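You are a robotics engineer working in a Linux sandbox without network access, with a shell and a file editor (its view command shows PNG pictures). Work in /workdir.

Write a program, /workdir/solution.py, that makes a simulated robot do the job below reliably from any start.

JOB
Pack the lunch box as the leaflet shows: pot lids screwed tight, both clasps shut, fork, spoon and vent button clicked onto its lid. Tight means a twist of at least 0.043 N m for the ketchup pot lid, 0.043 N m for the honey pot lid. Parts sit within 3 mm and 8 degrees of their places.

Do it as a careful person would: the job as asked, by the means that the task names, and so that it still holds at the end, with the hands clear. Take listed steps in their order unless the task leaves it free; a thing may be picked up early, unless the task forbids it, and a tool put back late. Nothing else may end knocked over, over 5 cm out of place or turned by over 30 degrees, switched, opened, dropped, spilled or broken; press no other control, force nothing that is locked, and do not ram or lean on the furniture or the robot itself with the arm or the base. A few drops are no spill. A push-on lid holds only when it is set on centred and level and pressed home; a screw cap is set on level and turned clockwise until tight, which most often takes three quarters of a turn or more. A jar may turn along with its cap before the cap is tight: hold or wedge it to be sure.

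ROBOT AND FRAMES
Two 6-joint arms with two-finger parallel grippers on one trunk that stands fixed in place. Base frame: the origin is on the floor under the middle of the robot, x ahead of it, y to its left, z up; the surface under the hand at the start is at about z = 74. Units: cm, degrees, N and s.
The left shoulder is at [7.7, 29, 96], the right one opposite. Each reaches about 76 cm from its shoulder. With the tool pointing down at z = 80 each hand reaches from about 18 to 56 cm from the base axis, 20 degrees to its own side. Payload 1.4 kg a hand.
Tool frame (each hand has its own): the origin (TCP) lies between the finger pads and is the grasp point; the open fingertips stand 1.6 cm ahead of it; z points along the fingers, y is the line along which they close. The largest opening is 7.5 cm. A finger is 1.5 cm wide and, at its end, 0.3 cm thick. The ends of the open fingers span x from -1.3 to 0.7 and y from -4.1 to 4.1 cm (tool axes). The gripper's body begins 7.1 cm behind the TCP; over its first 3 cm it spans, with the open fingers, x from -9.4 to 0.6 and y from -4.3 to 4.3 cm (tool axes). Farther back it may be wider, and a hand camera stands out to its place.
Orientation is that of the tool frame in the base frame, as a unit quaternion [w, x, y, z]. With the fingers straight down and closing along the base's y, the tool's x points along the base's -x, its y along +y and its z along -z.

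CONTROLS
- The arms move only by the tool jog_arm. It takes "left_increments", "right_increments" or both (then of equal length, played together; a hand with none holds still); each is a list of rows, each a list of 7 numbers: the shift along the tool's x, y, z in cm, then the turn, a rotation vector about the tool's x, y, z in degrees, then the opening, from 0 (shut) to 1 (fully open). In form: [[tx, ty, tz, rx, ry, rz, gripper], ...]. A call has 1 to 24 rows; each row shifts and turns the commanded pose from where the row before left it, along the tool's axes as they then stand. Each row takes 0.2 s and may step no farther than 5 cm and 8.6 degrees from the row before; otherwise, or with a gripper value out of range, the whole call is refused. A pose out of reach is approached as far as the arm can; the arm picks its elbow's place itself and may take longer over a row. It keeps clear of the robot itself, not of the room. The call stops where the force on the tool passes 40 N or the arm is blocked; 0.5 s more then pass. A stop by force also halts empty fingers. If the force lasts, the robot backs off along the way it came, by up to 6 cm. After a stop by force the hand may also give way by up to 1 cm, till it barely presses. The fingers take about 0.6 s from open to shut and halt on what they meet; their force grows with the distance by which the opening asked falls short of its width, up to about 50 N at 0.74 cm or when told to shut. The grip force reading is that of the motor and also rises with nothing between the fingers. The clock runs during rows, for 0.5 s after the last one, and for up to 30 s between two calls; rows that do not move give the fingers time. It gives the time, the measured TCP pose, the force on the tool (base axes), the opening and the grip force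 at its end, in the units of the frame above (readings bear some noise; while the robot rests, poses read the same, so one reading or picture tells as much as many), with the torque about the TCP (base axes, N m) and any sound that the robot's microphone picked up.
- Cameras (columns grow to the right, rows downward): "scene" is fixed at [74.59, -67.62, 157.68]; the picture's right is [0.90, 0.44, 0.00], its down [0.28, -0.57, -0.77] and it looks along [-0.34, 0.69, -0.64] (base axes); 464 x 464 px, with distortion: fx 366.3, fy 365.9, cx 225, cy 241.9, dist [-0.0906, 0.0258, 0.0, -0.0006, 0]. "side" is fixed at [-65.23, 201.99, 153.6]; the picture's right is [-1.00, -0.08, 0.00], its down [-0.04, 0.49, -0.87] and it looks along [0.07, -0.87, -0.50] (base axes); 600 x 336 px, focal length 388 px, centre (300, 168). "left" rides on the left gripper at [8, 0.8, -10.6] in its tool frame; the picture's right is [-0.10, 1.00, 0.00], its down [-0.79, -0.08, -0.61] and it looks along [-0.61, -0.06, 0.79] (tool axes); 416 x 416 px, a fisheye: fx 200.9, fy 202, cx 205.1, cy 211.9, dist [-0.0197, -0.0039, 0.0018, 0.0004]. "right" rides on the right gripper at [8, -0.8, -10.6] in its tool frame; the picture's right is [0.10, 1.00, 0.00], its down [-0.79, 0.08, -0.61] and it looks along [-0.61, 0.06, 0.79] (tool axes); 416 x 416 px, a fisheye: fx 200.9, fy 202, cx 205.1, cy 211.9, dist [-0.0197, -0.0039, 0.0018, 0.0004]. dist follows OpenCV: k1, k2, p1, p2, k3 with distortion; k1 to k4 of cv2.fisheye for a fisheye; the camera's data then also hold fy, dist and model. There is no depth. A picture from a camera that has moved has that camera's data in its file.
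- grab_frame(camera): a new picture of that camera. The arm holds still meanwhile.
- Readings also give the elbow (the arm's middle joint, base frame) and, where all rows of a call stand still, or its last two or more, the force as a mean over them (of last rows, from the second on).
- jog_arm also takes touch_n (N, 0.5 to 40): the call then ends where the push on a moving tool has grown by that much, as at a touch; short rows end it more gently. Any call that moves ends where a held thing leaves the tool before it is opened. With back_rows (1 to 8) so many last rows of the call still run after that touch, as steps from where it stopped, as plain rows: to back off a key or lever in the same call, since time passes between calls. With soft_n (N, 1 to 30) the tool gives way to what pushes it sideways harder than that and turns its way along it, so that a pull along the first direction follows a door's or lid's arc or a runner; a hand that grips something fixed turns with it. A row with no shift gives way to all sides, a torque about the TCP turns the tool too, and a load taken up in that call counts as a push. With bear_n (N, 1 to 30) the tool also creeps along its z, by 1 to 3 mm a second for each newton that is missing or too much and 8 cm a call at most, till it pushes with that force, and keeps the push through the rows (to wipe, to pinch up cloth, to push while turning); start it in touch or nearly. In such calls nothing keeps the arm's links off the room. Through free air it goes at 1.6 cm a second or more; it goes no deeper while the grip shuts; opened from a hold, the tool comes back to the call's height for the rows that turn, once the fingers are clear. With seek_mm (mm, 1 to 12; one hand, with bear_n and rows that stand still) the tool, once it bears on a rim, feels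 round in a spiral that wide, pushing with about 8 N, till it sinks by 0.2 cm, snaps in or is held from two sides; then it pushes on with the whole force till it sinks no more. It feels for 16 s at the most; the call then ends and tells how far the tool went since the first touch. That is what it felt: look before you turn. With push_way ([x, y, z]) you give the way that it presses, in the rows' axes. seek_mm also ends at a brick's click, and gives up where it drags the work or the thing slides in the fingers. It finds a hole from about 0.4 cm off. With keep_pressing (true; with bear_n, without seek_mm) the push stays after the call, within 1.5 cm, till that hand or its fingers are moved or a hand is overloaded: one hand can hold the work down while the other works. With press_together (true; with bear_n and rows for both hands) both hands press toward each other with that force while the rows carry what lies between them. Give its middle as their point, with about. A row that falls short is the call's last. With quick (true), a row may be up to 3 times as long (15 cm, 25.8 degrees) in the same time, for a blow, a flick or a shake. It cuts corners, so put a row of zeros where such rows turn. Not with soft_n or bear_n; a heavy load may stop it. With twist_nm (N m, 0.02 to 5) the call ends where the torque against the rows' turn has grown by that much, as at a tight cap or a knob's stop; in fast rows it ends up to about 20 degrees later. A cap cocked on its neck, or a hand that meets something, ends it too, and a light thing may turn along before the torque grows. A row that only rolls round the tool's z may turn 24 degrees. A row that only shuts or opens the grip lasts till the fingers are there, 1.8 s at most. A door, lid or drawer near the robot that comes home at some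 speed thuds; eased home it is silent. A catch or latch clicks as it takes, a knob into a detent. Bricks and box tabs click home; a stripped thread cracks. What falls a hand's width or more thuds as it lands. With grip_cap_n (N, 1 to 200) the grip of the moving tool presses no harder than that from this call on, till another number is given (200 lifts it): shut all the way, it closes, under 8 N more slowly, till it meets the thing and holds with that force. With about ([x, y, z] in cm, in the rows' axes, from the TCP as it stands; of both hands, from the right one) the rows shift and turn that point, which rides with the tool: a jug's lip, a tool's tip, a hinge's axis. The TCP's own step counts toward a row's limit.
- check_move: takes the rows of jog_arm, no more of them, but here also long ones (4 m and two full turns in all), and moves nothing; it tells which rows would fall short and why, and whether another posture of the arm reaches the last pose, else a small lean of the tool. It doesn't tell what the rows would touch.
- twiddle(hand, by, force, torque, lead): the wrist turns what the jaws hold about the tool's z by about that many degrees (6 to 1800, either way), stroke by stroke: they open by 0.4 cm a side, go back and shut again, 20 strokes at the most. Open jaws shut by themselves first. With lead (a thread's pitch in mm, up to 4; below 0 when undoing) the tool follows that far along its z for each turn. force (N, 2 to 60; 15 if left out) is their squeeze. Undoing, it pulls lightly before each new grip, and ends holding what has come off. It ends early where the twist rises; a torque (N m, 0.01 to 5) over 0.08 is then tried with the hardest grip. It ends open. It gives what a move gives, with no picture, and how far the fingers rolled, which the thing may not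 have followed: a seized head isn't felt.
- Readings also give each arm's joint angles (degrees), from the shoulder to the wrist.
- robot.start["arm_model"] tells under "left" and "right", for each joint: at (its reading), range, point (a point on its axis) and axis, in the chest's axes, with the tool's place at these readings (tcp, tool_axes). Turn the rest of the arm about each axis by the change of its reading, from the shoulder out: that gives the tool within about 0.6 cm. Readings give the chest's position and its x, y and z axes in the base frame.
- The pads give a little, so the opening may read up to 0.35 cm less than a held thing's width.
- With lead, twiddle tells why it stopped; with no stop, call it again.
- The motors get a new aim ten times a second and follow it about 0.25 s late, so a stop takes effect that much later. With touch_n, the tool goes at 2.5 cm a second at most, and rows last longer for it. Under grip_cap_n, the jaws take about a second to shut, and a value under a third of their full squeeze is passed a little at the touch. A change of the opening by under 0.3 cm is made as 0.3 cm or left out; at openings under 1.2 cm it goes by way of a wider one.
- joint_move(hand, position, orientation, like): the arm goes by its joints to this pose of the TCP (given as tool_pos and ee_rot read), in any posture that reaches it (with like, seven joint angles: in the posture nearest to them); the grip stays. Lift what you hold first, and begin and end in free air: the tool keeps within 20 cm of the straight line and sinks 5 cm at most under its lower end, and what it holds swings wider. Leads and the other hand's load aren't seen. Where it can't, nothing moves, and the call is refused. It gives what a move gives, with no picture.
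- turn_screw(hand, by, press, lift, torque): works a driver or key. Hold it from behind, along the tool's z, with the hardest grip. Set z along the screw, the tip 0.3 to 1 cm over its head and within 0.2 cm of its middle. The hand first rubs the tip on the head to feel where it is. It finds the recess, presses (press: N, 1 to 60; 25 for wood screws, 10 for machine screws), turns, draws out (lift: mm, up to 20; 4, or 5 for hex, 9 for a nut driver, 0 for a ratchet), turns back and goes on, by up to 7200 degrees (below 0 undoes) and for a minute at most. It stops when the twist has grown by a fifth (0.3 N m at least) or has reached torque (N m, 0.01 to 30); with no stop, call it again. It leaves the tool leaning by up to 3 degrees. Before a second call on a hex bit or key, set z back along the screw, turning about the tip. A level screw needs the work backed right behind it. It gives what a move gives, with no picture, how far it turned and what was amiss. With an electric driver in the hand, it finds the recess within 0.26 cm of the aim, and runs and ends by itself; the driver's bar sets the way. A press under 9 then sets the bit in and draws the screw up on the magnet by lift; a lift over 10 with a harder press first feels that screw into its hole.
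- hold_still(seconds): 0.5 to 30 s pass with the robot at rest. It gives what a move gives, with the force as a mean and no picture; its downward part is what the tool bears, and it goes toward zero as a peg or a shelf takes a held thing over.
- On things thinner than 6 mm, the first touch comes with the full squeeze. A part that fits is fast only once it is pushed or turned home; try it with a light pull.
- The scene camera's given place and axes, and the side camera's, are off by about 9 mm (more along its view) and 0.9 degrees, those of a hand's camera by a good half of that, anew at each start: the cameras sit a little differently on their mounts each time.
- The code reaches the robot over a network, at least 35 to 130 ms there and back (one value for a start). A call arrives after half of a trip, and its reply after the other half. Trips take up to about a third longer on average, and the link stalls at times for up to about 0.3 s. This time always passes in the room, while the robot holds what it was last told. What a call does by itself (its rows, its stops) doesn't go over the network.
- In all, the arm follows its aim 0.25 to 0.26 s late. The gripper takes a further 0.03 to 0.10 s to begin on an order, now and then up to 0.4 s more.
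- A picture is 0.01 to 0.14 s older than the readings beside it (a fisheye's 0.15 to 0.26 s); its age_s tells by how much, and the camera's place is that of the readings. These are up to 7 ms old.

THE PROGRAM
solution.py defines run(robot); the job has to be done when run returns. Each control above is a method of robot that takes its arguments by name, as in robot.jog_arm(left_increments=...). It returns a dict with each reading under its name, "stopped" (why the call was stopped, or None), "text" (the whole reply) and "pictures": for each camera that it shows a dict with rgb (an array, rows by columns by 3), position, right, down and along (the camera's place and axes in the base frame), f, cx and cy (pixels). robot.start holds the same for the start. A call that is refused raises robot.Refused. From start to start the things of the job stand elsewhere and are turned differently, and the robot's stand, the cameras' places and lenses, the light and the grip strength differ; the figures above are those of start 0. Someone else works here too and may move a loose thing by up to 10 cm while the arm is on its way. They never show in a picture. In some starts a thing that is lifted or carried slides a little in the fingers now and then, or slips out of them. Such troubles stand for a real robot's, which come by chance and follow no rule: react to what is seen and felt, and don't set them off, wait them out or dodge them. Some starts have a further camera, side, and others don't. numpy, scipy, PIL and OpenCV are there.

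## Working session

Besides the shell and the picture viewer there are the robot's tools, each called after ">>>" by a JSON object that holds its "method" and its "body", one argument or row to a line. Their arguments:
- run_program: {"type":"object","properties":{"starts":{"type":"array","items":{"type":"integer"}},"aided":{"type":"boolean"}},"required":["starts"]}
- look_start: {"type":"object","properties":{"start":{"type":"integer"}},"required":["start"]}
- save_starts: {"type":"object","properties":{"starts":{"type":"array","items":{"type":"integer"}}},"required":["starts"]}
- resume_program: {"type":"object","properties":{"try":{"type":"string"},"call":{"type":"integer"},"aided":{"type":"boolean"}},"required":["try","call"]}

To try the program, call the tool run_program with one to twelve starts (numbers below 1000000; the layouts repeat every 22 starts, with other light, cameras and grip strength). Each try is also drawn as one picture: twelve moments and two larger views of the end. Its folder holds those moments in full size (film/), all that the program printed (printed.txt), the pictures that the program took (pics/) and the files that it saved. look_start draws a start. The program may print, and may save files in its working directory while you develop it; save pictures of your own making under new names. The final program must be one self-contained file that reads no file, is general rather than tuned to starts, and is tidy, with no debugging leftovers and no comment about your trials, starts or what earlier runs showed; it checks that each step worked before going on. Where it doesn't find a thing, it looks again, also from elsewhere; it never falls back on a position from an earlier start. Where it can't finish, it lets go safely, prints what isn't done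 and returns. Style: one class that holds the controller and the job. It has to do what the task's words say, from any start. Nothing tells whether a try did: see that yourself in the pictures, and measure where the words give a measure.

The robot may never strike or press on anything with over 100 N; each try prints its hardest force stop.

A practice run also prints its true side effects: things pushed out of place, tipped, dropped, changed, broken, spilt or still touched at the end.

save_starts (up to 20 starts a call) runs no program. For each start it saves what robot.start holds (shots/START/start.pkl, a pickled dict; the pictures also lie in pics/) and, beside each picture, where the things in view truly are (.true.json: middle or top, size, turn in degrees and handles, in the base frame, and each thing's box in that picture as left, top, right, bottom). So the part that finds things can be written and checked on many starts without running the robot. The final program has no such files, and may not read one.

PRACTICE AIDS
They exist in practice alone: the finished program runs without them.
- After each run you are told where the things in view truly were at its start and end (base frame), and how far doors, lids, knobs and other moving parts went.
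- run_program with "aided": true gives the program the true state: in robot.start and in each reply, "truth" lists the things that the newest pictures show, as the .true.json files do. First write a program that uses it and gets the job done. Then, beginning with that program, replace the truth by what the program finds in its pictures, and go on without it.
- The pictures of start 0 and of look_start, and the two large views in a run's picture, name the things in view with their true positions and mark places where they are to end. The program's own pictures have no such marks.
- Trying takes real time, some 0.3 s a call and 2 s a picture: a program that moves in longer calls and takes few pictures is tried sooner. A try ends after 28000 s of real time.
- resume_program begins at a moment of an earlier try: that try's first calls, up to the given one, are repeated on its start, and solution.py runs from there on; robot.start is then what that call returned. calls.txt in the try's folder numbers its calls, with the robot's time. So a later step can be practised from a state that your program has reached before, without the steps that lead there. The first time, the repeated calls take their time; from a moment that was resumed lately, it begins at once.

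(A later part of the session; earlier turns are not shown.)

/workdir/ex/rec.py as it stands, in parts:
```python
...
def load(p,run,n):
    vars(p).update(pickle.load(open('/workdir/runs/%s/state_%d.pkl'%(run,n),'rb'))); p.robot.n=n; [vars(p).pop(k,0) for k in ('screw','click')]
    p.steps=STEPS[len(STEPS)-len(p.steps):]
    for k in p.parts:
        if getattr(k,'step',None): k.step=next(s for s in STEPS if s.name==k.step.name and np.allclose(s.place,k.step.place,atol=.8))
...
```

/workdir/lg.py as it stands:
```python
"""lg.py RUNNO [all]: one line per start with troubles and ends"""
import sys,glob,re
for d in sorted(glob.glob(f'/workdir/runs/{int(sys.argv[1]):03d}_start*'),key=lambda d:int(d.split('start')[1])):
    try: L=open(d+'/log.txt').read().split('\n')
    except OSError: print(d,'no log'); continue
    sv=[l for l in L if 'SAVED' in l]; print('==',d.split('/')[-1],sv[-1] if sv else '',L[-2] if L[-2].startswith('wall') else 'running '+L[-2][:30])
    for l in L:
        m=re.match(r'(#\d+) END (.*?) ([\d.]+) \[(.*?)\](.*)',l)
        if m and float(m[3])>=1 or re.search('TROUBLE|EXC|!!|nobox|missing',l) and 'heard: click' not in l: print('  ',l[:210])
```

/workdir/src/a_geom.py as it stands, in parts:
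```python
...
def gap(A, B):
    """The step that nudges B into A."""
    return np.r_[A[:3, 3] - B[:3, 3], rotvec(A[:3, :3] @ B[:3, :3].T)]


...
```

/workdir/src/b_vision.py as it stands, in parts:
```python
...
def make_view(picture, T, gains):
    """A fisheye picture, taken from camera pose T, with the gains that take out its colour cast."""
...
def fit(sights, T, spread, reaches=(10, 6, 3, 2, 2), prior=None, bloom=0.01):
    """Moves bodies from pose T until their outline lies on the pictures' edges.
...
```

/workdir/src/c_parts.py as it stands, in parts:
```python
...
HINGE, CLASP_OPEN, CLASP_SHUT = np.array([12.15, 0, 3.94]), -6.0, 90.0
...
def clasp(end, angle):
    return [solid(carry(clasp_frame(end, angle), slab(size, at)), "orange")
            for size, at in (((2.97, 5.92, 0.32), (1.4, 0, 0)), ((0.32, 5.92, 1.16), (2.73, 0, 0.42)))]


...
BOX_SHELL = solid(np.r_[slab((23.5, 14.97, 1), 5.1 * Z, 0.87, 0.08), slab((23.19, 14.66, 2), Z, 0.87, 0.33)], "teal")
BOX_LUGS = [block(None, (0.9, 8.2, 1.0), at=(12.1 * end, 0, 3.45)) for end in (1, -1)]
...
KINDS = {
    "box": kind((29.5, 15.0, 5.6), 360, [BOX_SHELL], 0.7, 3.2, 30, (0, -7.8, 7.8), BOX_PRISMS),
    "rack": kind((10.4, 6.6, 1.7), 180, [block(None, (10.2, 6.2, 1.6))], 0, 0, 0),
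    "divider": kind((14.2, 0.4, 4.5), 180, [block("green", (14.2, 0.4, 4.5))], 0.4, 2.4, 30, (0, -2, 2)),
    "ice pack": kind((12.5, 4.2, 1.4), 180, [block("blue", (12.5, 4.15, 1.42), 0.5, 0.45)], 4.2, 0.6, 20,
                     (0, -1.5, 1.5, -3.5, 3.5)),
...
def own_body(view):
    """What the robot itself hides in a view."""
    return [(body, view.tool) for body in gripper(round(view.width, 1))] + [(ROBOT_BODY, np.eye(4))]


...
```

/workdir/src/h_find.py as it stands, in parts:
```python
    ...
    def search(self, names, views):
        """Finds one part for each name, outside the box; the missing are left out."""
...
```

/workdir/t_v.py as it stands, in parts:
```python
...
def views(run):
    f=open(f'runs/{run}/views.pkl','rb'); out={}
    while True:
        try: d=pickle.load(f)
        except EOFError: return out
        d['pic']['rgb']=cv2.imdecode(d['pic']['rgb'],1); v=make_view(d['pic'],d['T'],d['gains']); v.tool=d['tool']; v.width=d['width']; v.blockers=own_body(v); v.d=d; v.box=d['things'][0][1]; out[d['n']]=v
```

>>> {"method": "run_program", "body": {
  "starts": [1,4,5,6,7,8],
  "aided": true
}}

```text
start 1: the program ran to its end; ended at 891 s after 518 calls; force stops 0; side effects: lunch bread0 broken; picture: runs/038_start1/film.png
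truly, at the start (base frame, cm): lunch box middle [55.4, -9.6, 77.6], turned -88.0 degrees; divider middle [56.4, -29.9, 77.5], turned -88.0 degrees; divider middle [56.5, -34.3, 77.5], turned -88.0 degrees; ice pack middle [63.1, -41.8, 75.5], turned -71.0 degrees; egg bread finger middle [32.4, -47.2, 75.5], turned 125.0 degrees; egg bread finger middle [42.4, -44.8, 75.6], turned -12.0 degrees; pink snack cup middle [30.3, -35.1, 75.9], turned -157.0 degrees; purple snack cup middle [38.6, -35.1, 76.1], turned 89.0 degrees; cherry tomato middle [44.1, -28.4, 76.2], turned -88.0 degrees; round cheese middle [35.6, -11.8, 75.8], turned -177.0 degrees; ketchup pot middle [31.6, -1.3, 76.5], turned -97.0 degrees; honey pot middle [35.0, 5.3, 76.5], turned -88.0 degrees; lunch box lid middle [52.8, 24.6, 76.1], turned 4.0 degrees; ketchup pot lid middle [31.2, 13.7, 75.4], turned 167.0 degrees; honey pot lid middle [30.1, 19.9, 75.4], turned 0.0 degrees; lunch fork middle [43.0, -2.0, 75.3], turned -88.0 degrees
truly, at the end (base frame, cm): lunch box middle [42.3, -6.8, 77.6], turned -103.0 degrees; divider middle [43.1, -2.9, 77.4], turned -103.0 degrees; divider middle [41.3, -10.6, 77.4], turned -103.0 degrees; ice pack middle [44.1, 0.9, 75.9], turned -103.0 degrees; egg bread finger middle [44.3, 0.6, 77.4], turned 76.0 degrees; egg bread finger middle [42.4, -44.8, 75.6], turned -12.0 degrees; pink snack cup middle [30.2, -35.1, 75.9], turned -157.0 degrees; purple snack cup middle [38.6, -35.1, 76.1], turned 89.0 degrees; cherry tomato middle [44.1, -28.4, 76.2], turned -88.0 degrees; round cheese middle [48.5, -43.7, 75.8], turned 98.0 degrees; ketchup pot middle [31.6, -1.3, 76.5], turned -97.0 degrees; honey pot middle [33.0, 7.1, 76.5], turned -151.0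 degrees; lunch box lid middle [52.8, 24.6, 76.1], turned 4.0 degrees; ketchup pot lid middle [31.1, 13.7, 75.4], turned 167.0 degrees; honey pot lid middle [30.1, 19.9, 75.4], turned 0.0 degrees; lunch fork middle [49.5, -38.6, 75.3], turned 152.0 degrees
Trying again: the fingers missed the bread.
Trying again: the fingers missed the bread.
Trying again: the fingers missed the bread.
Trying again: the fingers missed the bread.
Trying again: the fingers missed the bread.
Not done: bread, bread, purple cup, pink cup, cheese, tomato, honey pot, ketchup pot, honey pot lid, ketchup pot lid, box lid, vent button, spoon, fork, clasps

start 4: the program ran to its end; ended at 1552 s after 944 calls; force stops 0; side effects: none; picture: runs/038_start4/film.png
truly, at the start (base frame, cm): lunch box middle [53.7, 3.6, 77.6], turned -89.0 degrees; divider middle [54.5, -16.7, 77.5], turned -89.0 degrees; divider middle [54.5, -21.1, 77.5], turned -89.0 degrees; ice pack middle [58.4, -30.2, 75.5], turned 101.0 degrees; egg bread finger middle [37.6, -22.2, 75.6], turned -86.0 degrees; egg bread finger middle [29.8, -34.1, 75.4], turned -142.0 degrees; pink snack cup middle [28.3, -6.1, 76.0], turned 71.0 degrees; purple snack cup middle [41.1, -31.2, 76.1], turned -176.0 degrees; cherry tomato middle [42.1, -15.1, 76.2], turned -89.0 degrees; round cheese middle [30.2, 5.5, 75.8], turned -7.0 degrees; ketchup pot middle [35.5, 16.1, 76.5], turned -75.0 degrees; honey pot middle [26.5, 15.3, 76.1], turned -35.0 degrees; lunch box lid middle [52.7, 30.3, 76.2], turned -88.0 degrees; ketchup pot lid middle [34.3, 22.6, 75.4], turned 161.0 degrees; honey pot lid middle [27.2, 37.8, 75.1], turned 3.0 degrees; lunch fork middle [41.3, 11.4, 75.3], turned -89.0 degrees
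truly, at the end (base frame, cm): lunch box middle [41.2, 0.8, 77.6], turned -77.0 degrees; divider middle [42.2, -2.9, 77.4], turned -77.0 degrees; divider middle [40.4, 4.7, 77.4], turned -77.0 degrees; ketchup pot middle [46.5, -5.9, 76.9], turned 1.0 degrees; lunch box lid middle [41.2, 0.8, 81.4], turned -77.0 degrees; ketchup pot lid middle [46.5, -5.9, 78.3], turned -82.0 degrees; honey pot lid middle [39.5, -7.5, 78.3], turned -82.0 degrees; lunch fork middle [45.5, 1.8, 81.6], turned -77.0 degrees; lunch spoon middle [36.9, -0.2, 81.6], turned -78.0 degrees; vent button middle [39.4, 8.6, 81.7], turned 16.0 degrees; left lunch box clasp middle [38.5, 12.6, 80.3], turned to -0.0 degrees (shut 0.0, open 100.0); red napkin middle [50.6, -52.2, 75.6], its own corners [[46.7, -55.0, 74.1], [41.1, -48.5, 74.1], [48.7, -42.6, 75.0], [61.6, -61.2, 74.1]], 27% lying open; right lunch box clasp middle [44.0, -11.0, 80.3], turned to -0.0 degrees (shut 0.0, open 100.0); divider stand middle [54.5, -18.8, 75.7], turned -89.0 degrees; egg bread half middle [33.0, -71.5, 74.8], turned -86.0 degrees; egg carrier middle [52.5, 62.5, 77.0], turned -90.0 degrees
truly, parts that move: left lunch box clasp turns from 0 (shut) to 100 (open) degrees: -0 at the start, -0 to -0 on the way, -0 at the end; right lunch box clasp turns from 0 (shut) to 100 (open) degrees: -0 at the start, -0 to -0 on the way, -0 at the end
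Trying again: the bread is out of reach.
Trying again: the pink cup has slipped out of the fingers.
The lunch box is packed.

start 5: the program ran to its end; ended at 1008 s after 631 calls; force stops 0; side effects: lunch tomato broken; picture: runs/038_start5/film.png
truly, at the start (base frame, cm): lunch box middle [52.4, -17.1, 77.6], turned 85.0 degrees; divider middle [49.0, -34.3, 77.5], turned -90.0 degrees; divider middle [49.0, -38.7, 77.5], turned -90.0 degrees; ice pack middle [44.8, -48.9, 75.5], turned 162.0 degrees; egg bread finger middle [32.0, -39.5, 75.6], turned -87.0 degrees; egg bread finger middle [28.6, -51.2, 75.5], turned -161.0 degrees; pink snack cup middle [29.0, -22.5, 76.1], turned -90.0 degrees; purple snack cup middle [24.2, -31.8, 76.1], turned -73.0 degrees; cherry tomato middle [36.7, -32.5, 76.2], turned -90.0 degrees; round cheese middle [39.8, 3.5, 75.8], turned -15.0 degrees; ketchup pot middle [28.2, -11.1, 76.5], turned -169.0 degrees; honey pot middle [24.8, 3.0, 76.5], turned 144.0 degrees; lunch box lid middle [45.0, 14.5, 76.2], turned 0.0 degrees; ketchup pot lid middle [25.3, 10.6, 75.4], turned 135.0 degrees; honey pot lid middle [22.6, 23.2, 75.0], turned -172.0 degrees; lunch fork middle [36.3, -6.0, 75.3], turned -90.0 degrees
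truly, at the end (base frame, cm): lunch box middle [41.5, -13.2, 77.6], turned 112.0 degrees; divider middle [42.9, -16.8, 77.4], turned -68.0 degrees; divider middle [40.1, -9.6, 77.4], turned -68.0 degrees; ice pack middle [44.2, -20.5, 75.9], turned -68.0 degrees; egg bread finger middle [44.4, -20.5, 77.4], turned -69.0 degrees; egg bread finger middle [44.5, -20.5, 79.0], turned -68.0 degrees; pink snack cup middle [38.1, -14.7, 76.5], turned 7.0 degrees; purple snack cup middle [44.6, -11.8, 76.5], turned 49.0 degrees; cherry tomato middle [38.0, -14.8, 77.0], turned -62.0 degrees; round cheese middle [44.8, -11.9, 76.6], turned -73.0 degrees; ketchup pot middle [35.1, -7.3, 76.9], turned 92.0 degrees; honey pot middle [41.8, -4.7, 76.9], turned 113.0 degrees; lunch box lid middle [45.0, 14.5, 76.2], turned 0.0 degrees; ketchup pot lid middle [25.3, 10.6, 75.4], turned 135.0 degrees; honey pot lid middle [22.6, 23.2, 75.0], turned -172.0 degrees; lunch fork middle [31.7, -30.2, 75.3], turned -120.0 degrees
Trying again: the fingers do not get down beside the honey pot lid.
Trying again: something is in the hand's way.
Trying again: something is in the hand's way.
Trying again: something is in the hand's way.
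Trying again: something is in the hand's way.
Not done: honey pot lid, ketchup pot lid, box lid, vent button, spoon, fork, clasps

start 6: the program ran to its end; ended at 1414 s after 880 calls; force stops 0; side effects: none; picture: runs/038_start6/film.png
truly, at the start (base frame, cm): lunch box middle [54.5, -3.9, 77.6], turned -89.0 degrees; divider middle [55.4, -24.2, 77.5], turned -89.0 degrees; divider middle [55.5, -28.6, 77.5], turned -89.0 degrees; ice pack middle [58.8, -40.1, 75.5], turned -105.0 degrees; egg bread finger middle [38.5, -29.8, 75.6], turned -86.0 degrees; egg bread finger middle [38.9, -40.2, 75.6], turned -90.0 degrees; pink snack cup middle [30.4, -11.3, 76.1], turned -154.0 degrees; purple snack cup middle [35.4, -21.6, 76.1], turned -89.0 degrees; cherry tomato middle [43.1, -22.7, 76.2], turned -89.0 degrees; round cheese middle [27.4, -24.7, 75.0], turned 15.0 degrees; ketchup pot middle [36.5, 3.4, 76.5], turned -143.0 degrees; honey pot middle [31.5, 13.9, 76.5], turned -88.0 degrees; lunch box lid middle [55.9, 32.7, 76.0], turned 108.0 degrees; ketchup pot lid middle [30.8, 19.8, 75.4], turned 179.0 degrees; honey pot lid middle [28.3, 26.6, 75.2], turned -177.0 degrees; lunch fork middle [42.2, 3.8, 75.3], turned -89.0 degrees
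truly, at the end (base frame, cm): lunch box middle [40.7, 1.7, 77.6], turned -79.0 degrees; divider middle [41.5, -2.1, 77.4], turned -79.0 degrees; divider middle [40.0, 5.6, 77.4], turned -79.0 degrees; egg bread finger middle [39.3, 9.4, 77.4], turned -79.0 degrees; egg bread finger middle [39.2, 9.4, 79.0], turned -79.0 degrees; pink snack cup middle [44.1, 2.6, 76.5], turned -177.0 degrees; purple snack cup middle [37.0, 1.0, 76.5], turned -13.0 degrees; ketchup pot middle [45.7, -5.3, 76.9], turned 129.0 degrees; honey pot middle [38.5, -6.6, 76.9], turned 140.0 degrees; lunch box lid middle [40.8, 1.7, 81.4], turned -79.0 degrees; ketchup pot lid middle [45.7, -5.3, 78.3], turned 127.0 degrees; honey pot lid middle [38.5, -6.6, 78.3], turned 19.0 degrees; lunch fork middle [45.1, 2.5, 81.6], turned -79.0 degrees; lunch spoon middle [36.4, 0.8, 81.6], turned -80.0 degrees; vent button middle [39.2, 9.5, 81.7], turned -10.0 degrees; left lunch box clasp middle [38.4, 13.6, 80.3], turned to -0.0 degrees (shut 0.0, open 100.0)
truly, parts that move: left lunch box clasp turns from 0 (shut) to 100 (open) degrees: 100 at the start, -0 to 100 on the way, -0 at the end; right lunch box clasp turns from 0 (shut) to 100 (open) degrees: 100 at the start, -0 to 100 on the way, -0 at the end
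Trying again: the purple cup has slipped out of the fingers.
The lunch box is packed.

start 7: the program ran to its end; ended at 706 s after 410 calls; force stops 0; side effects: none; picture: runs/038_start7/film.png
truly, at the start (base frame, cm): lunch box middle [55.0, -6.3, 77.6], turned 84.0 degrees; divider middle [54.1, -29.4, 77.5], turned -90.0 degrees; divider middle [54.1, -33.8, 77.5], turned -90.0 degrees; ice pack middle [57.9, -40.8, 75.5], turned -69.0 degrees; egg bread finger middle [33.8, -36.4, 75.6], turned 80.0 degrees; egg bread finger middle [34.6, -46.4, 75.5], turned -67.0 degrees; pink snack cup middle [30.7, -18.0, 76.1], turned 105.0 degrees; purple snack cup middle [34.1, -26.5, 76.1], turned -90.0 degrees; cherry tomato middle [41.8, -27.7, 76.2], turned -90.0 degrees; round cheese middle [33.9, -9.2, 75.8], turned -90.0 degrees; ketchup pot middle [25.8, 25.9, 75.7], turned -45.0 degrees; honey pot middle [33.3, 6.3, 76.5], turned -90.0 degrees; lunch box lid middle [58.4, 21.4, 76.1], turned -2.0 degrees; ketchup pot lid middle [36.8, 30.3, 74.6], turned -177.0 degrees; honey pot lid middle [36.3, 21.5, 75.4], turned 30.0 degrees; lunch fork middle [41.2, -1.2, 75.3], turned -90.0 degrees
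truly, at the end (base frame, cm): lunch box middle [41.3, -7.0, 77.6], turned 114.0 degrees; divider middle [42.8, -10.6, 77.4], turned -66.0 degrees; divider middle [54.1, -33.8, 77.5], turned -90.0 degrees; ice pack middle [57.9, -40.8, 75.5], turned -69.0 degrees; egg bread finger middle [33.8, -36.4, 75.6], turned 80.0 degrees; egg bread finger middle [34.6, -46.5, 75.5], turned -68.0 degrees; pink snack cup middle [30.7, -18.0, 76.1], turned 105.0 degrees; purple snack cup middle [34.1, -26.5, 76.1], turned -90.0 degrees; cherry tomato middle [41.8, -27.7, 76.2], turned -90.0 degrees; round cheese middle [31.9, 9.4, 75.8], turned -2.0 degrees; ketchup pot middle [25.8, 25.9, 75.7], turned -45.0 degrees; honey pot middle [40.8, 14.4, 76.5], turned -69.0 degrees; lunch box lid middle [58.4, 21.4, 76.1], turned -2.0 degrees; ketchup pot lid middle [36.8, 30.3, 74.6], turned -177.0 degrees; honey pot lid middle [36.3, 21.5, 75.4], turned 30.0 degrees; lunch fork middle [50.8, -25.4, 75.3], turned -180.0 degrees
Trying again: the box is not where it was.
Trying again: the divider is out of reach.
Trying again: the divider is out of reach.
Trying again: the divider is out of reach.
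Trying again: the divider is out of reach.
Not done: divider, divider, ice pack, bread, bread, purple cup, pink cup, cheese, tomato, honey pot, ketchup pot, honey pot lid, ketchup pot lid, box lid, vent button, spoon, fork, clasps

start 8: the program ran to its end; ended at 712 s after 417 calls; force stops 0; side effects: none; picture: runs/038_start8/film.png
truly, at the start (base frame, cm): lunch box middle [53.1, -14.6, 77.6], turned -90.0 degrees; divider middle [53.5, -34.9, 77.5], turned -90.0 degrees; divider middle [53.5, -39.3, 77.5], turned -90.0 degrees; ice pack middle [57.2, -50.3, 75.5], turned -126.0 degrees; egg bread finger middle [36.4, -40.0, 75.6], turned -87.0 degrees; egg bread finger middle [34.0, -46.6, 75.6], turned 97.0 degrees; pink snack cup middle [41.2, -55.2, 75.3], turned -177.0 degrees; purple snack cup middle [33.5, -31.8, 76.1], turned -90.0 degrees; cherry tomato middle [41.2, -33.0, 76.2], turned -90.0 degrees; round cheese middle [27.4, -10.4, 75.5], turned 10.0 degrees; ketchup pot middle [47.7, 1.5, 76.5], turned 179.0 degrees; honey pot middle [30.1, 1.0, 76.5], turned -170.0 degrees; lunch box lid middle [54.1, 20.3, 76.0], turned -20.0 degrees; ketchup pot lid middle [60.8, 2.3, 75.4], turned -103.0 degrees; honey pot lid middle [31.2, 17.3, 75.4], turned 104.0 degrees; lunch fork middle [40.9, -6.5, 75.3], turned -90.0 degrees
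truly, at the end (base frame, cm): lunch box middle [41.5, -5.9, 77.6], turned -92.0 degrees; divider middle [41.6, -1.9, 77.4], turned -92.0 degrees; divider middle [41.3, -9.7, 77.4], turned -92.0 degrees; ice pack middle [57.2, -50.3, 75.5], turned -126.0 degrees; egg bread finger middle [36.4, -40.0, 75.6], turned -87.0 degrees; egg bread finger middle [34.0, -46.6, 75.6], turned 97.0 degrees; pink snack cup middle [41.2, -55.2, 75.3], turned -177.0 degrees; purple snack cup middle [33.5, -31.8, 76.1], turned -90.0 degrees; cherry tomato middle [41.2, -33.0, 76.2], turned -90.0 degrees; round cheese middle [27.3, -10.4, 75.5], turned 10.0 degrees; ketchup pot middle [31.3, 11.9, 76.5], turned -178.0 degrees; honey pot middle [30.1, 1.0, 76.5], turned -170.0 degrees; lunch box lid middle [54.1, 20.3, 76.0], turned -20.0 degrees; ketchup pot lid middle [60.8, 2.3, 75.4], turned -103.0 degrees; honey pot lid middle [31.2, 17.3, 75.4], turned 104.0 degrees; lunch fork middle [46.1, -45.6, 75.3], turned -150.0 degrees
Trying again: the box is not where it was.
Trying again: the divider is out of reach.
Trying again: the divider is out of reach.
Trying again: the divider is out of reach.
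Trying again: the divider is out of reach.
Not done: divider, ice pack, bread, bread, purple cup, pink cup, cheese, tomato, honey pot, ketchup pot, honey pot lid, ketchup pot lid, box lid, vent button, spoon, fork, clasps
```

```bash
cd /workdir && python lg.py 38 | cut -c1-190
```

```text
== 038_start1 #515 SAVED bread wall 1063 cpu 99 mem 275
   #285 END bread 1.69 [0.32 .22 .13 -1.52 2.56 1.11] [-7.93 .12 1.80 -179.0 .00]
   #293 TROUBLE the fingers missed the bread pick:1663 < fetch:1750 < pack:1763 < attempt:2019
   #349 TROUBLE the fingers missed the bread pick:1663 < fetch:1750 < pack:1763 < attempt:2019
   #405 TROUBLE the fingers missed the bread pick:1663 < fetch:1750 < pack:1763 < attempt:2019
   #461 TROUBLE the fingers missed the bread pick:1663 < fetch:1750 < pack:1763 < attempt:2019
   #515 TROUBLE the fingers missed the bread pick:1663 < fetch:1750 < pack:1763 < attempt:2019
== 038_start4 #943 SAVED end wall 2191 cpu 87 mem 278
   #304 TROUBLE the bread is out of reach pick:1636 < fetch:1750 < pack:1763 < attempt:2019
   #439 END pink cup 2.85 [-.09 .65 .16 .48 .45 -.35] [-.15 4.24 .40 -58.0 .00]
   #449 !! [] stopped in row 4 (left hand): the held thing left the tool; the commanded pose is now the measured one
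   #449 TROUBLE the pink cup has slipped out of the fingers lose:897 < send:888 < go:942 < lift:1673 < fetch:1751
   #498 missing pink cup [44.5 1.49 79.0]
   #521 END pink cup 1.15 [-.07 .26 .08 1.00 .56 -2.06] [-.04 3.81 .40 -67.0 .00]
== 038_start5 #629 SAVED honey pot lid wall 1176 cpu 97 mem 434
   #419 !! ["left hand out of reach, approached as far as the arm can: row 3 (row 3: the arm would meet the robot's body; short by 0.7 cm and 2.0 degrees)"] 
   #423 !! ["left hand out of reach, approached as far as the arm can: row 1 (row 1: the arm would meet the robot's body; short by 0.6 cm and 1.0 degrees)"] 
   #424 !! ["left hand out of reach, approached as far as the arm can: row 1 (row 1: the arm would meet the robot's body; short by 0.7 cm and 2.0 degrees)"] 
   #425 !! ["left hand out of reach, approached as far as the arm can: row 1 (row 1: the arm would meet the robot's body; short by 0.8 cm and 2.0 degrees)"] 
   #425 TROUBLE the fingers do not get down beside the honey pot lid pick:1657 < fetch:1750 < pack:1763 < attempt:2019
   #474 !! ["left hand out of reach, approached as far as the arm can: row 15 (row 15: the arm would meet the robot's body; short by 1.1 cm and 4.0 degrees)"] 
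   #476 !! ["left hand out of reach, approached as far as the arm can: row 1 (row 1: the arm would meet the robot's body; short by 0.7 cm and 2.0 degrees)"] 
   #476 TROUBLE something is in the hand's way glide:950 < travel:1556 < look_from:1562 < pick:1641 < fetch:1750
   #525 !! ["left hand out of reach, approached as far as the arm can: row 15 (row 15: the arm would meet the robot's body; short by 1.3 cm and 4.0 degrees)"] 
   #527 !! ["left hand out of reach, approached as far as the arm can: row 1 (row 1: the arm would meet the robot's body; short by 0.8 cm and 3.0 degrees)"] 
   #527 TROUBLE something is in the hand's way glide:950 < travel:1556 < look_from:1562 < pick:1641 < fetch:1750
   #576 !! ["left hand out of reach, approached as far as the arm can: row 15 (row 15: the arm would meet the robot's body; short by 1.4 cm and 5.0 degrees)"] 
   #578 !! ["left hand out of reach, approached as far as the arm can: row 1 (row 1: the arm would meet the robot's body; short by 0.7 cm and 2.0 degrees)"] 
   #578 TROUBLE something is in the hand's way glide:950 < travel:1556 < look_from:1562 < pick:1641 < fetch:1750
   #627 !! ["left hand out of reach, approached as far as the arm can: row 16 (row 16: the arm would meet the robot's body; short by 1.0 cm and 3.0 degrees)"] 
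   #629 !! ["left hand out of reach, approached as far as the arm can: row 2 (row 2: the arm would meet the robot's body; short by 0.9 cm and 4.0 degrees)"] 
   #629 TROUBLE something is in the hand's way glide:950 < travel:1556 < look_from:1562 < pick:1641 < fetch:1750
== 038_start6 #879 SAVED end wall 2007 cpu 79 mem 274
   #150 nobox (np.float32(0.021869618), np.float32(5.0737514))
   #150 nobox (np.float32(0.38318098), np.float32(98.09433))
   #315 END bread 1.19 [0.25 .12 .10 -1.48 -.28 -.02] [-7.83 .09 1.80 .00 .00] [-7.53 .04 3.40 .00 .00]
   #349 !! [] stopped in row 3 (right hand): the held thing left the tool; the commanded pose is now the measured one
   #349 TROUBLE the purple cup has slipped out of the fingers lose:897 < send:888 < go:942 < lift:1673 < fetch:1751
   #445 END pink cup 3.06 [0.10 .70 -.01 1.34 .83 -.35] [0.21 4.24 .40 -92.0 .00]
   #521 END tomato 1.24 [-.24 .15 -.01 .26 .02 -1.54] [-.20 3.71 .80 14.0 .00]
== 038_start7 #410 SAVED divider wall 865 cpu 107 mem 441
   #197 END divider 1.52 [0.35 -.00 -.22 -.20 -4.13 .01] [-3.85 -.04 .40 -180.0 .00]
   #207 nobox (np.float32(0.30061284), np.float32(95.59488))
   #207 nobox (np.float32(0.3122647), np.float32(98.36339))
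   #207 nobox (np.float32(0.4414986), np.float32(141.72105))
   #207 TROUBLE the box is not where it was seen_box:1607 < sighted:1678 < bring:1801 < slot:1828 < pack:1768
   #272 TROUBLE the divider is out of reach pick:1636 < fetch:1750 < pack:1763 < attempt:2019
   #318 TROUBLE the divider is out of reach pick:1636 < fetch:1750 < pack:1763 < attempt:2019
   #364 TROUBLE the divider is out of reach pick:1636 < fetch:1750 < pack:1763 < attempt:2019
   #410 TROUBLE the divider is out of reach pick:1636 < fetch:1750 < pack:1763 < attempt:2019
== 038_start8 #417 SAVED divider wall 900 cpu 111 mem 291
   #204 END divider 1.15 [-.26 .06 -.09 .18 3.49 -.14] [-4.00 -.04 .40 .00 .00] [3.90 .04 .40 .00 .00]
   #214 nobox (np.float32(0.20179977), np.float32(63.768726))
   #214 nobox (np.float32(0.25989568), np.float32(80.82756))
   #214 nobox (np.float32(0.38010395), np.float32(122.773575))
   #214 TROUBLE the box is not where it was seen_box:1607 < sighted:1678 < bring:1801 < slot:1828 < pack:1768
   #279 TROUBLE the divider is out of reach pick:1636 < fetch:1750 < pack:1763 < attempt:2019
   #325 TROUBLE the divider is out of reach pick:1636 < fetch:1750 < pack:1763 < attempt:2019
   #371 TROUBLE the divider is out of reach pick:1636 < fetch:1750 < pack:1763 < attempt:2019
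   #417 TROUBLE the divider is out of reach pick:1636 < fetch:1750 < pack:1763 < attempt:2019
```

View /workdir/runs/038_start4/film.png

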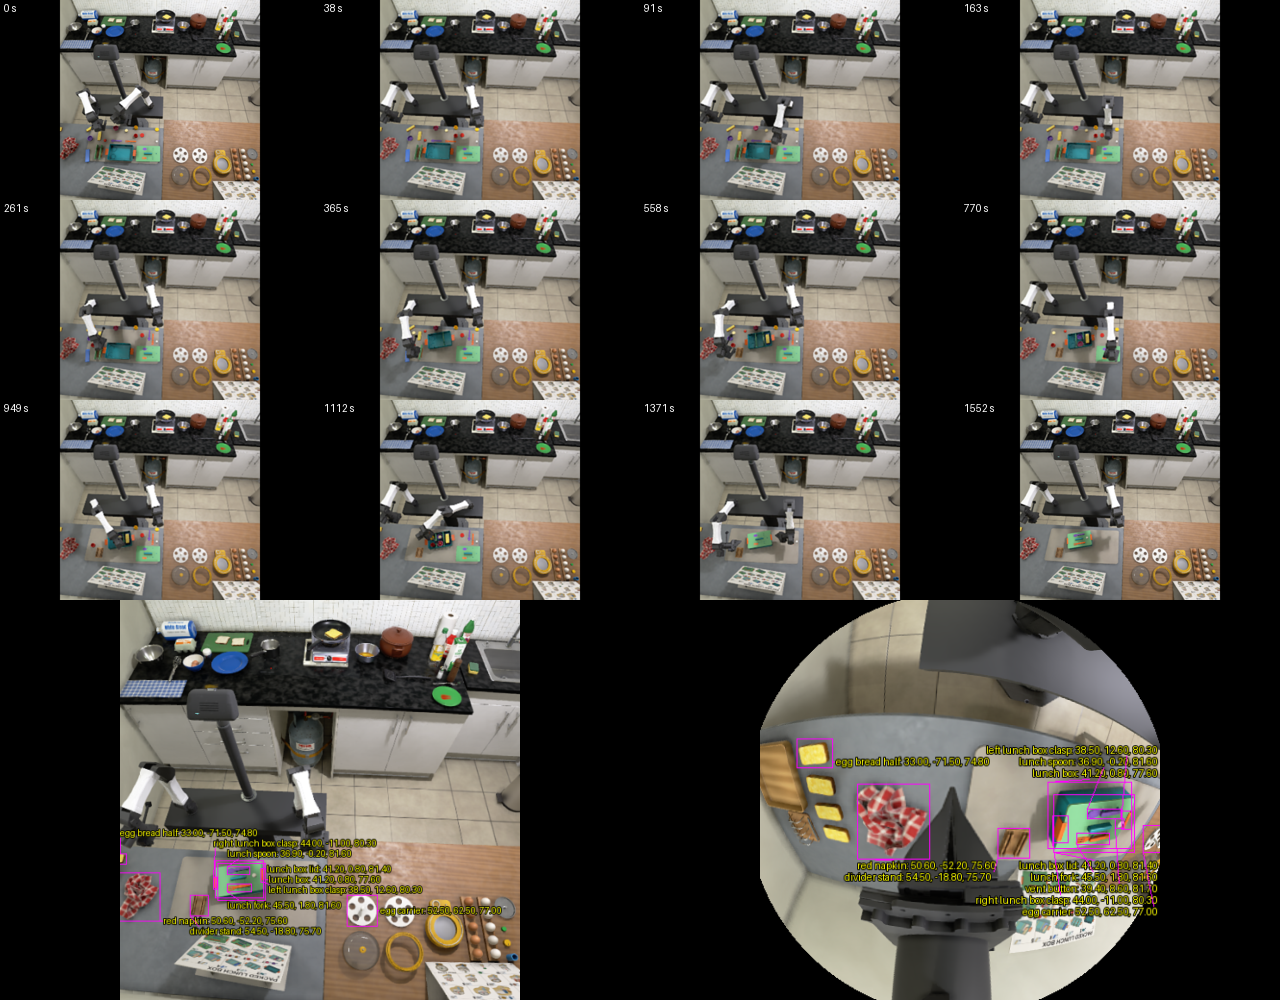

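```bash
cd /workdir && cat vv.py | head -40; sed -n '/#152 /,/#210 /p' runs/038_start7/log.txt | cut -c1-150 | tail -42
```

```text
"""vv.py RUN n.. : views noted at these call numbers, with the models drawn"""
from dev2 import *
run=sys.argv[1]; want=[int(a) for a in sys.argv[2:] if a.isdigit()]; Z_=[float(a[1:]) for a in sys.argv[2:] if a[0]=='z']; f=open(f'runs/{run}/views.pkl','rb'); ims=[]
while True:
    try: d=pickle.load(f)
    except EOFError: break
    if d['n'] not in want: continue
    d['pic']['rgb']=cv2.imdecode(d['pic']['rgb'],1); v=make_view(d['pic'],d['T'],d['gains']); v.blockers=[(b,d['tool']) for b in gripper(round(d['width'],1))]
    it=[(KINDS[d['part'][0]].bodies,d['part'][1])] if d['part'] else []
    if Z_: im=zoom(v,carry(d['part'][1],.5*Z),Z_[0],items=it if 'raw' not in sys.argv else [],n=400)
    else: im=cv2.resize(draw(v,it+[([BOX_SHELL],d['things'][0][1])],2),(500,500),interpolation=cv2.INTER_AREA)
    ims.append(label(im,d['line'][:28]))
sheet(ims,min(len(ims),4 if Z_ else 3))
#318 again vent button [-.03 .01 .00 .04 .08 -6.59] 0.94
#318 again spoon [0.00 -.01 .07 -.29 .15 -.01] 1.04
#318 again fork [-.01 .03 .01 -.13 .56 .02] 0.87
#318 TROUBLE the divider is out of reach pick:1636 < fetch:1750 < pack:1763 < attempt:2019
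#364 again divider [1.57 14.2 .18 .05 -.18 -30.0] 0.26
#364 again divider [0.03 .05 -.04 .40 .12 -.03] 0.87
#364 again ice pack [-.00 .02 .01 .02 -.11 -.00] 1.04
#364 again bread [-.01 .05 .01 -.77 -.33 .16] 0.94
#364 again bread [-20.3 -6.02 .30 .20 .09 169.4] 0.85
#364 again purple cup [-.04 .04 .02 -.39 -.03 -1.63] 0.94
#364 again pink cup [-.01 .03 .05 .04 .11 1.61] 1.02
#364 again cheese [2.05 45.2 .22 -.06 -.03 4.54] 0.84
#364 again tomato [-.02 .03 .03 .04 -.02 1.41] 1.00
#364 again honey pot [-.02 -.01 -.05 -.26 -.48 -2.61] 0.84
#364 again ketchup pot [-.04 -.04 .06 -.08 .20 -2.39] 0.84
#364 again honey pot lid [-.02 -.03 -.04 -.06 .08 3.83] 0.97
#364 again ketchup pot lid [-.06 -.03 -.07 .17 -.00 3.93] 0.91
#364 again box lid [0.02 .03 -.04 -.21 -.23 .06] 0.84
#364 again vent button [-.02 -.01 .03 .10 -.03 8.91] 0.93
#364 again spoon [0.01 .06 -.08 .11 -.16 .01] 1.04
#364 again fork [-.02 .01 .02 .18 .03 -.34] 0.84
#364 TROUBLE the divider is out of reach pick:1636 < fetch:1750 < pack:1763 < attempt:2019
#410 again divider [-1.60 -14.2 -.11 .05 .16 30.0] 0.42
#410 again divider [-.02 -.01 .07 -.12 .01 .05] 0.82
#410 again ice pack [-.03 .00 .06 .12 .05 .08] 1.05
#410 again bread [0.02 -.00 -.16 .07 .16 .19] 0.98
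#410 again bread [0.03 -.07 -.14 -2.87 -.65 -.46] 0.95
#410 again purple cup [0.01 .05 -.04 .16 -.05 2.49] 0.95
#410 again pink cup [-.03 .03 .03 -.17 -.08 -1.25] 0.99
#410 again cheese [-.00 .02 .02 .06 -.00 -1.69] 0.75
#410 again tomato [0.02 .00 -.06 -.05 .02 6.77] 1.01
#410 again honey pot [-.03 .02 .07 .30 -.13 -.36] 0.80
#410 again ketchup pot [-.02 .01 -.06 -.17 -.35 1.65] 0.84
#410 again honey pot lid [-.02 .02 -.03 .02 -.02 -6.06] 0.92
#410 again ketchup pot lid [-.01 .03 .02 -.04 .01 .77] 0.92
#410 again box lid [-.06 .01 .05 -.00 .15 .01] 0.84
#410 again vent button [-.01 .02 -.03 -.08 -.09 -2.94] 0.90
#410 again spoon [0.02 -.02 -.03 .24 -.04 .10] 1.04
#410 again fork [0.01 .01 .01 -.12 -.52 .37] 0.82
#410 TROUBLE the divider is out of reach pick:1636 < fetch:1750 < pack:1763 < attempt:2019
#410 SAVED divider
wall 865 cpu 107 mem 441
```

```bash
cd /workdir && cat > ll.py <<'EOF'
"""ll.py RUN_START a b [regex]: log lines between calls"""
import sys,re
d=sys.argv[1]; d='%03d_start%s'%(int(d.split('_')[0]),d.split('_')[1]); a,b=int(sys.argv[2]),int(sys.argv[3])
for l in open(f'/workdir/runs/{d}/log.txt'):
    m=re.match(r'#(\d+)',l)
    if m and a<=int(m[1])<=b and (re.search(sys.argv[4],l) if len(sys.argv)>4 else 'again' not in l): print(re.sub(r'np.float32\((\d+\.\d\d)\d*\)',r'\1',l.rstrip())[:170])
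EOF
python ll.py 38_7 170 208; python ll.py 38_7 208 420 'again (bread|cheese|divider)'; python vv.py 038_start7 196 197 207
```

```text
#171 askew [-.02 -.33 5.65 -1.72 -1.33 22.0]
#173 under rim [-.03 .04 5.00 -.58 -1.53 22.0]
#178 measure divider [-.00 .01 -.00 -.25 .24 .02] 0.97 0.19
#188 aligned [0.05 -.16 4.96 -.63 .03 -.05]
#191 rib [0.02 .14 3.85 .67 .11 -.11]
#192 put [0.04 .06 .00 .17 -.12 .11] 88.23 1.50
#197 inspect divider [0.35 -.01 -.22 -.20 -4.13 .01] 0.94 0.44 (0.71, 235.73)
#197 inspect divider [0.35 -.01 -.22 -.20 -4.13 .01] 0.94 0.44 (0.94, 224.14)
#197 END divider 1.52 [0.35 -.00 -.22 -.20 -4.13 .01] [-3.85 -.04 .40 -180.0 .00]
#197 PLAN divider right 0.01 0.00 1.50
#199 inspect divider [0.12 -.00 -.00 -.01 -.29 .00] 0.85 0.16 (0.96, 313.05)
#203 down [0.01 .12 .23 .25 -.17 -.20]
#204 picked [0.10 -.09 .24 -.55 -.52 -.16] 0.36 33.90
#207 nobox (0.30, 95.59)
#207 nobox (0.31, 98.36)
#207 nobox (0.44, 141.72)
#207 TROUBLE the box is not where it was seen_box:1607 < sighted:1678 < bring:1801 < slot:1828 < pack:1768
#272 again divider [-.18 -.04 .11 -.21 .10 -.09] 0.81
#272 again divider [27.1 -18.2 .31 -1.91 -3.57 70.8] 0.42
#272 again bread [-.20 .03 -.13 -.04 .12 -.07] 0.99
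#272 again bread [-.19 -.01 -.11 -2.75 -.49 -.99] 0.97
#272 again cheese [-.13 -.02 .06 -.00 -.04 -138.2] 0.70
#318 again divider [0.03 .10 -.05 .01 -.00 .31] 0.47
#318 again divider [-.02 .03 -.06 -.19 -.08 -.01] 0.80
#318 again bread [0.01 .05 .08 3.19 .61 .44] 0.94
#318 again bread [20.3 6.08 -.14 -.27 -.34 -169.6] 0.46
#318 again cheese [-2.10 -45.2 -.17 .02 -.02 .92] 0.46
#364 again divider [1.57 14.2 .18 .05 -.18 -30.0] 0.26
#364 again divider [0.03 .05 -.04 .40 .12 -.03] 0.87
#364 again bread [-.01 .05 .01 -.77 -.33 .16] 0.94
#364 again bread [-20.3 -6.02 .30 .20 .09 169.4] 0.85
#364 again cheese [2.05 45.2 .22 -.06 -.03 4.54] 0.84
#410 again divider [-1.60 -14.2 -.11 .05 .16 30.0] 0.42
#410 again divider [-.02 -.01 .07 -.12 .01 .05] 0.82
#410 again bread [0.02 -.00 -.16 .07 .16 .19] 0.98
#410 again bread [0.03 -.07 -.14 -2.87 -.65 -.46] 0.95
#410 again cheese [-.00 .02 .02 .06 -.00 -1.69] 0.75
```

View /workdir/v/a.png

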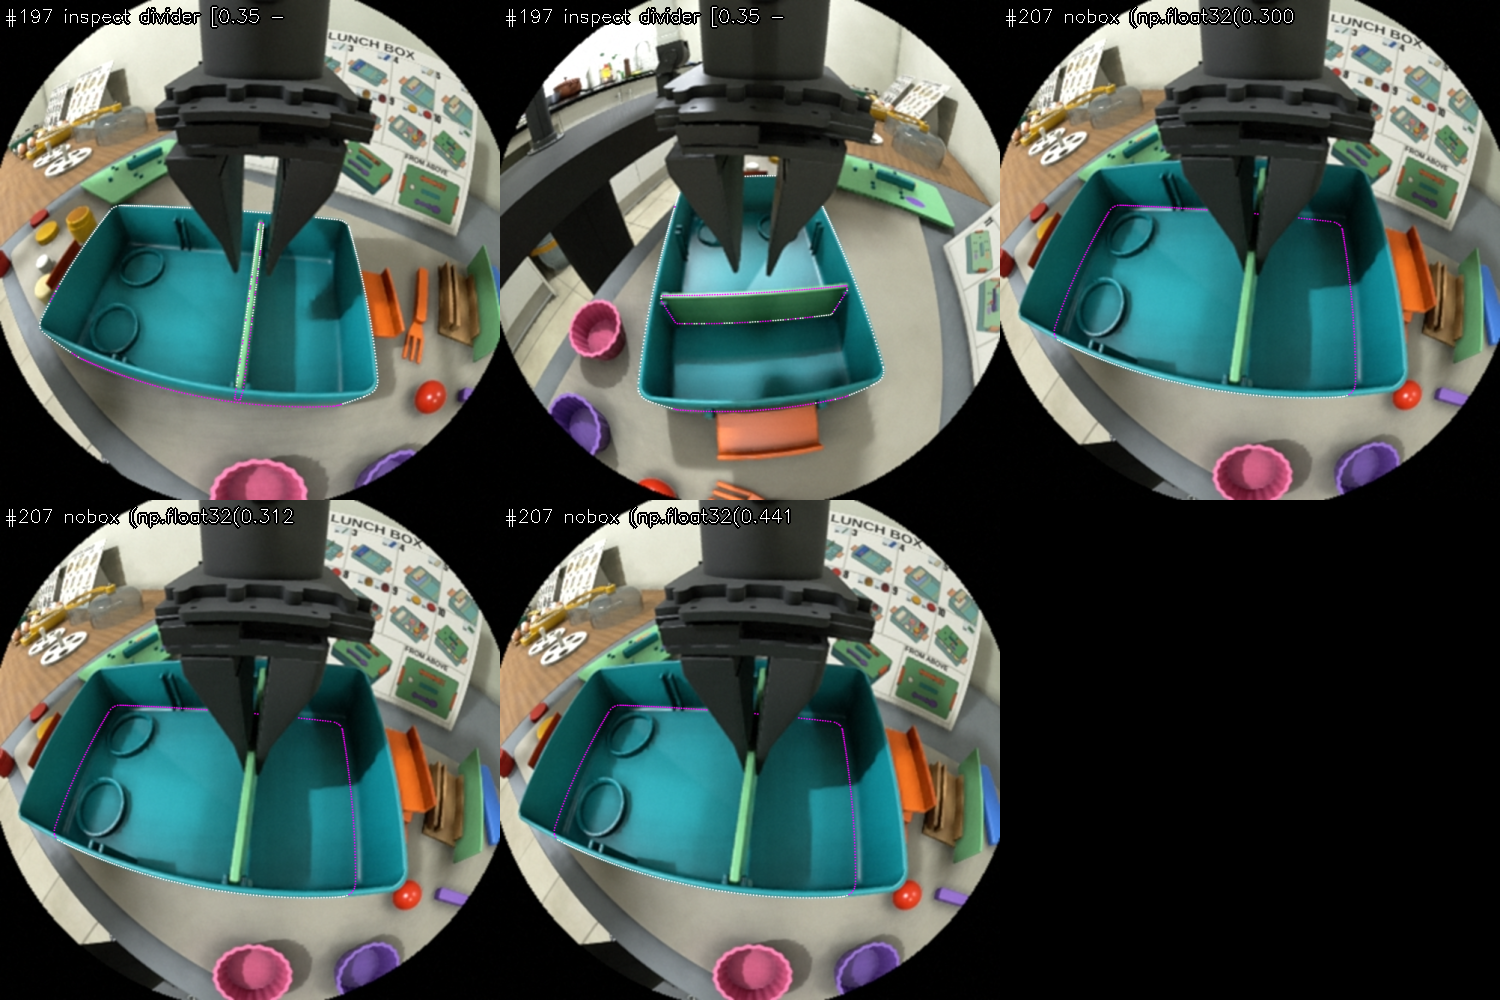

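```bash
cd /workdir && cat t_d1.py | head -30; cat > t_b1.py <<'EOF'
from dev2 import *
import re,glob
def noted(d):
    f=open(d+'/views.pkl','rb')
    while True:
        try: x=pickle.load(f)
        except EOFError: return
        yield x
def mk(d):
    pic=dict(d['pic']); pic['rgb']=cv2.imdecode(pic['rgb'],1); v=make_view(pic,d['T'],d['gains']); v.tool=d['tool']; v.width=d['width']; v.blockers=own_body(v)
    if d['held']: v.blockers+=[(b,d['tool']@d['held'][1]) for b in KINDS[d['held'][0]].bodies]
    return v
if __name__=='__main__':
  for run in sorted(glob.glob('runs/%03d_start*'%int(sys.argv[1]))):
    for d in noted(run):
        m=re.search(r'inspect.*\(np.float32\(([\d.]+)\), np.float32\(([\d.]+)',d['line'])
        if not m or float(m[1])>.85 or re.search('box lid|button|spoon|fork',d['line']): continue
        v=mk(d); B=d['things'][0][1]; bodies=[BOX_SHELL]+BOX_LUGS+clasp(1,CLASP_OPEN)+clasp(-1,CLASP_OPEN)
        f=fit([(v,bodies)],B,(.5,.5,.3,1,1,1.5),(10,7,5,3,2,2))
        print(run[-8:],d['line'][:28],m[1][:4],m[2][:3],'free %.2f %d'%(f.support,f.count),np.round(gap(f.T,B),2))
EOF
python t_b1.py 38; grep -h inspect runs/038*/log.txt | wc -l
```

```text
"""estimate against truth for noted views: t_d1.py RUNNO name word"""
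from dev2 import *
def noted(d):
    f=open(d+'/views.pkl','rb'); out=[]
    while True:
        try: out.append(pickle.load(f))
        except EOFError: return out
def tlocal(tr,name):
    b=[t for t in tr if t['name']=='lunch box']
    if not b: return []
    B=pose(np.subtract(b[0]['centre'],(0,0,2.8)),b[0]['yaw']*Z)
    return [np.r_[carry(inv(B),t['centre']),wrapped(t['yaw']-b[0]['yaw'],180),t['tilt']] for t in tr if TN.get(t['name'],t['name'])==name]
def mk(d):
    pic=dict(d['pic']); pic['rgb']=cv2.imdecode(pic['rgb'],1); v=make_view(pic,d['T'],d['gains']); v.tool=d['tool']; v.width=d['width']; v.blockers=own_body(v)
    if d['held']: v.blockers+=[(b,v.tool@d['held'][1]) for b in KINDS[d['held'][0]].bodies]
    return v
if __name__=='__main__':
  name=sys.argv[2]
  for run in sorted(glob.glob(f'runs/{int(sys.argv[1]):03d}_start*')):
    C=loadcalls(run); k=0
    for d in noted(run):
        if not d['part'] or d['part'][0]!=name or sys.argv[3] not in d['line']: continue
        v=mk(d); B=fit([(v,[BOX_SHELL]+BOX_LUGS+clasp(1,-6.)+clasp(-1,-6.))],d['things'][0][1],(.3,.3,.1,.3,.3,1),(5,3,2,2)).T
        L=inv(B)@d['part'][1]; m=carry(L,KINDS[name].size[2]/2*Z); tl=tlocal(C[d['n']][2].get('truth',[]),name)
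        if not tl: continue
        t=min(tl,key=lambda t:norm(t[:3]-m)); cam=carry(inv(B),v.T[:3,3])
        if t[4]<5: print(run[-2:],d['n'],'est',m,'err',m-t[:3],'lean %.1f/%d'%(lean(L),t[4]),'camside',np.sign(cam[1]))
8_start1 #185 inspect divider [-.17 - 0.80 265 free 0.79 258 [-0.01 -0.    0.   -0.08  0.02 -0.03]
8_start1 #221 inspect divider [-.18 . 0.80 264 free 0.81 266 [ 0.03  0.02  0.04  0.06  0.01 -0.07]
8_start1 #260 inspect ice pack [-.12  0.83 255 free 0.84 256 [-0.07  0.06  0.02  0.28  0.24  0.11]
8_start1 #288 inspect bread [0.01 .02 0.79 245 free 0.75 232 [ 0.16  0.03 -0.15 -0.45 -1.4  -0.45]
8_start1 #344 inspect bread [-.49 .02 0.80 249 free 0.74 228 [ 0.14  0.02 -0.16 -0.41 -1.38 -0.42]
8_start1 #456 inspect bread [-.42 .08 0.77 238 free 0.78 240 [ 0.16 -0.01 -0.19 -0.41 -1.24 -0.21]
8_start4 #212 inspect divider [0.00 . 0.76 252 free 0.70 231 [ 0.04  0.09  0.01 -0.05  0.15  0.22]
8_start4 #254 inspect divider [-.03 . 0.76 256 free 0.76 251 [ 0.12  0.01  0.01  0.19  0.29 -0.04]
8_start4 #277 inspect ice pack [0.05  0.81 214 free 0.81 211 [-0.07  0.03  0.07  0.05  0.02 -0.07]
8_start4 #301 inspect bread [-.09 .06 0.76 225 free 0.75 222 [-0.04  0.    0.05 -0.16 -0.14 -0.28]
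8_start4 #392 inspect bread [-.06 .09 0.77 226 free 0.77 225 [-0.07  0.02  0.04 -0.07  0.1  -0.17]
8_start4 #417 inspect purple cup [-.1 0.83 225 free 0.84 226 [-0.03  0.    0.03 -0.14  0.08 -0.1 ]
8_start4 #563 inspect cheese [-.07 .1 0.78 211 free 0.81 218 [ 0.11 -0.02 -0.07  0.19  0.45 -0.29]
8_start4 #612 inspect honey pot [0.04 0.75 175 free 0.74 174 [-0.08 -0.    0.09 -0.36  0.53 -0.01]
8_start5 #165 inspect divider [-.00 . 0.70 232 free 0.76 243 [ 0.2   0.04 -0.04 -0.35  1.08 -0.74]
8_start5 #197 inspect divider [-.03 - 0.72 237 free 0.73 234 [ 0.01  0.01  0.01  0.03 -0.11  0.02]
8_start5 #313 inspect pink cup [-.17  0.73 202 free 0.63 170 [ 0.22  0.04 -0.05  0.09  1.06 -0.76]
8_start5 #357 inspect tomato [-.01 .0 0.72 196 free 0.61 162 [ 0.24  0.   -0.08  0.01  1.52 -0.78]
8_start5 #415 inspect ketchup pot [0. 0.72 170 free 0.66 153 [ 0.26  0.24 -0.12 -1.08 -0.53  0.49]
8_start6 #198 inspect divider [0.07 . 0.76 243 free 0.76 243 [-0.01 -0.    0.05  0.11  0.07  0.09]
8_start6 #242 inspect divider [0.10 . 0.73 232 free 0.74 232 [-0.    0.03  0.03  0.26 -0.    0.12]
8_start6 #267 inspect ice pack [-.13  0.82 211 free 0.83 211 [-0.02 -0.01  0.03  0.16  0.16  0.2 ]
8_start6 #294 inspect bread [-.04 .10 0.77 233 free 0.77 231 [-0.    0.02  0.03 -0.03 -0.03 -0.05]
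8_start6 #315 inspect bread [0.25 .12 0.79 245 free 0.80 246 [-0.01 -0.03  0.03 -0.09 -0.02 -0.01]
8_start6 #422 inspect purple cup [0.0 0.80 212 free 0.80 210 [-0.06 -0.01  0.   -0.07  0.    0.13]
8_start6 #494 inspect cheese [-.01 .2 0.80 217 free 0.78 211 [ 0.02  0.07 -0.01  0.07  0.24  0.28]
8_start6 #566 inspect honey pot [0.01 0.77 196 free 0.77 195 [-0.03  0.01  0.04  0.07  0.32  0.38]
8_start6 #599 inspect ketchup pot [0. 0.83 260 free 0.84 262 [ 0.11 -0.01  0.03  0.26  0.3  -0.23]
8_start6 #729 inspect ketchup pot lid 0.68 145 free 0.81 168 [ 0.21  0.13  0.1   0.81  0.44 -0.91]
8_start7 #197 inspect divider [0.35 - 0.71 235 free 0.78 259 [ 0.11  0.06  0.   -0.1   0.66 -0.44]
8_start8 #174 inspect divider [-.17 . 0.79 268 free 0.79 265 [ 0.01  0.03 -0.01  0.01 -0.02  0.04]
8_start8 #204 inspect divider [-.26 . 0.81 272 free 0.81 269 [ 0.01  0.1  -0.03  0.36 -0.08  0.23]
124
```

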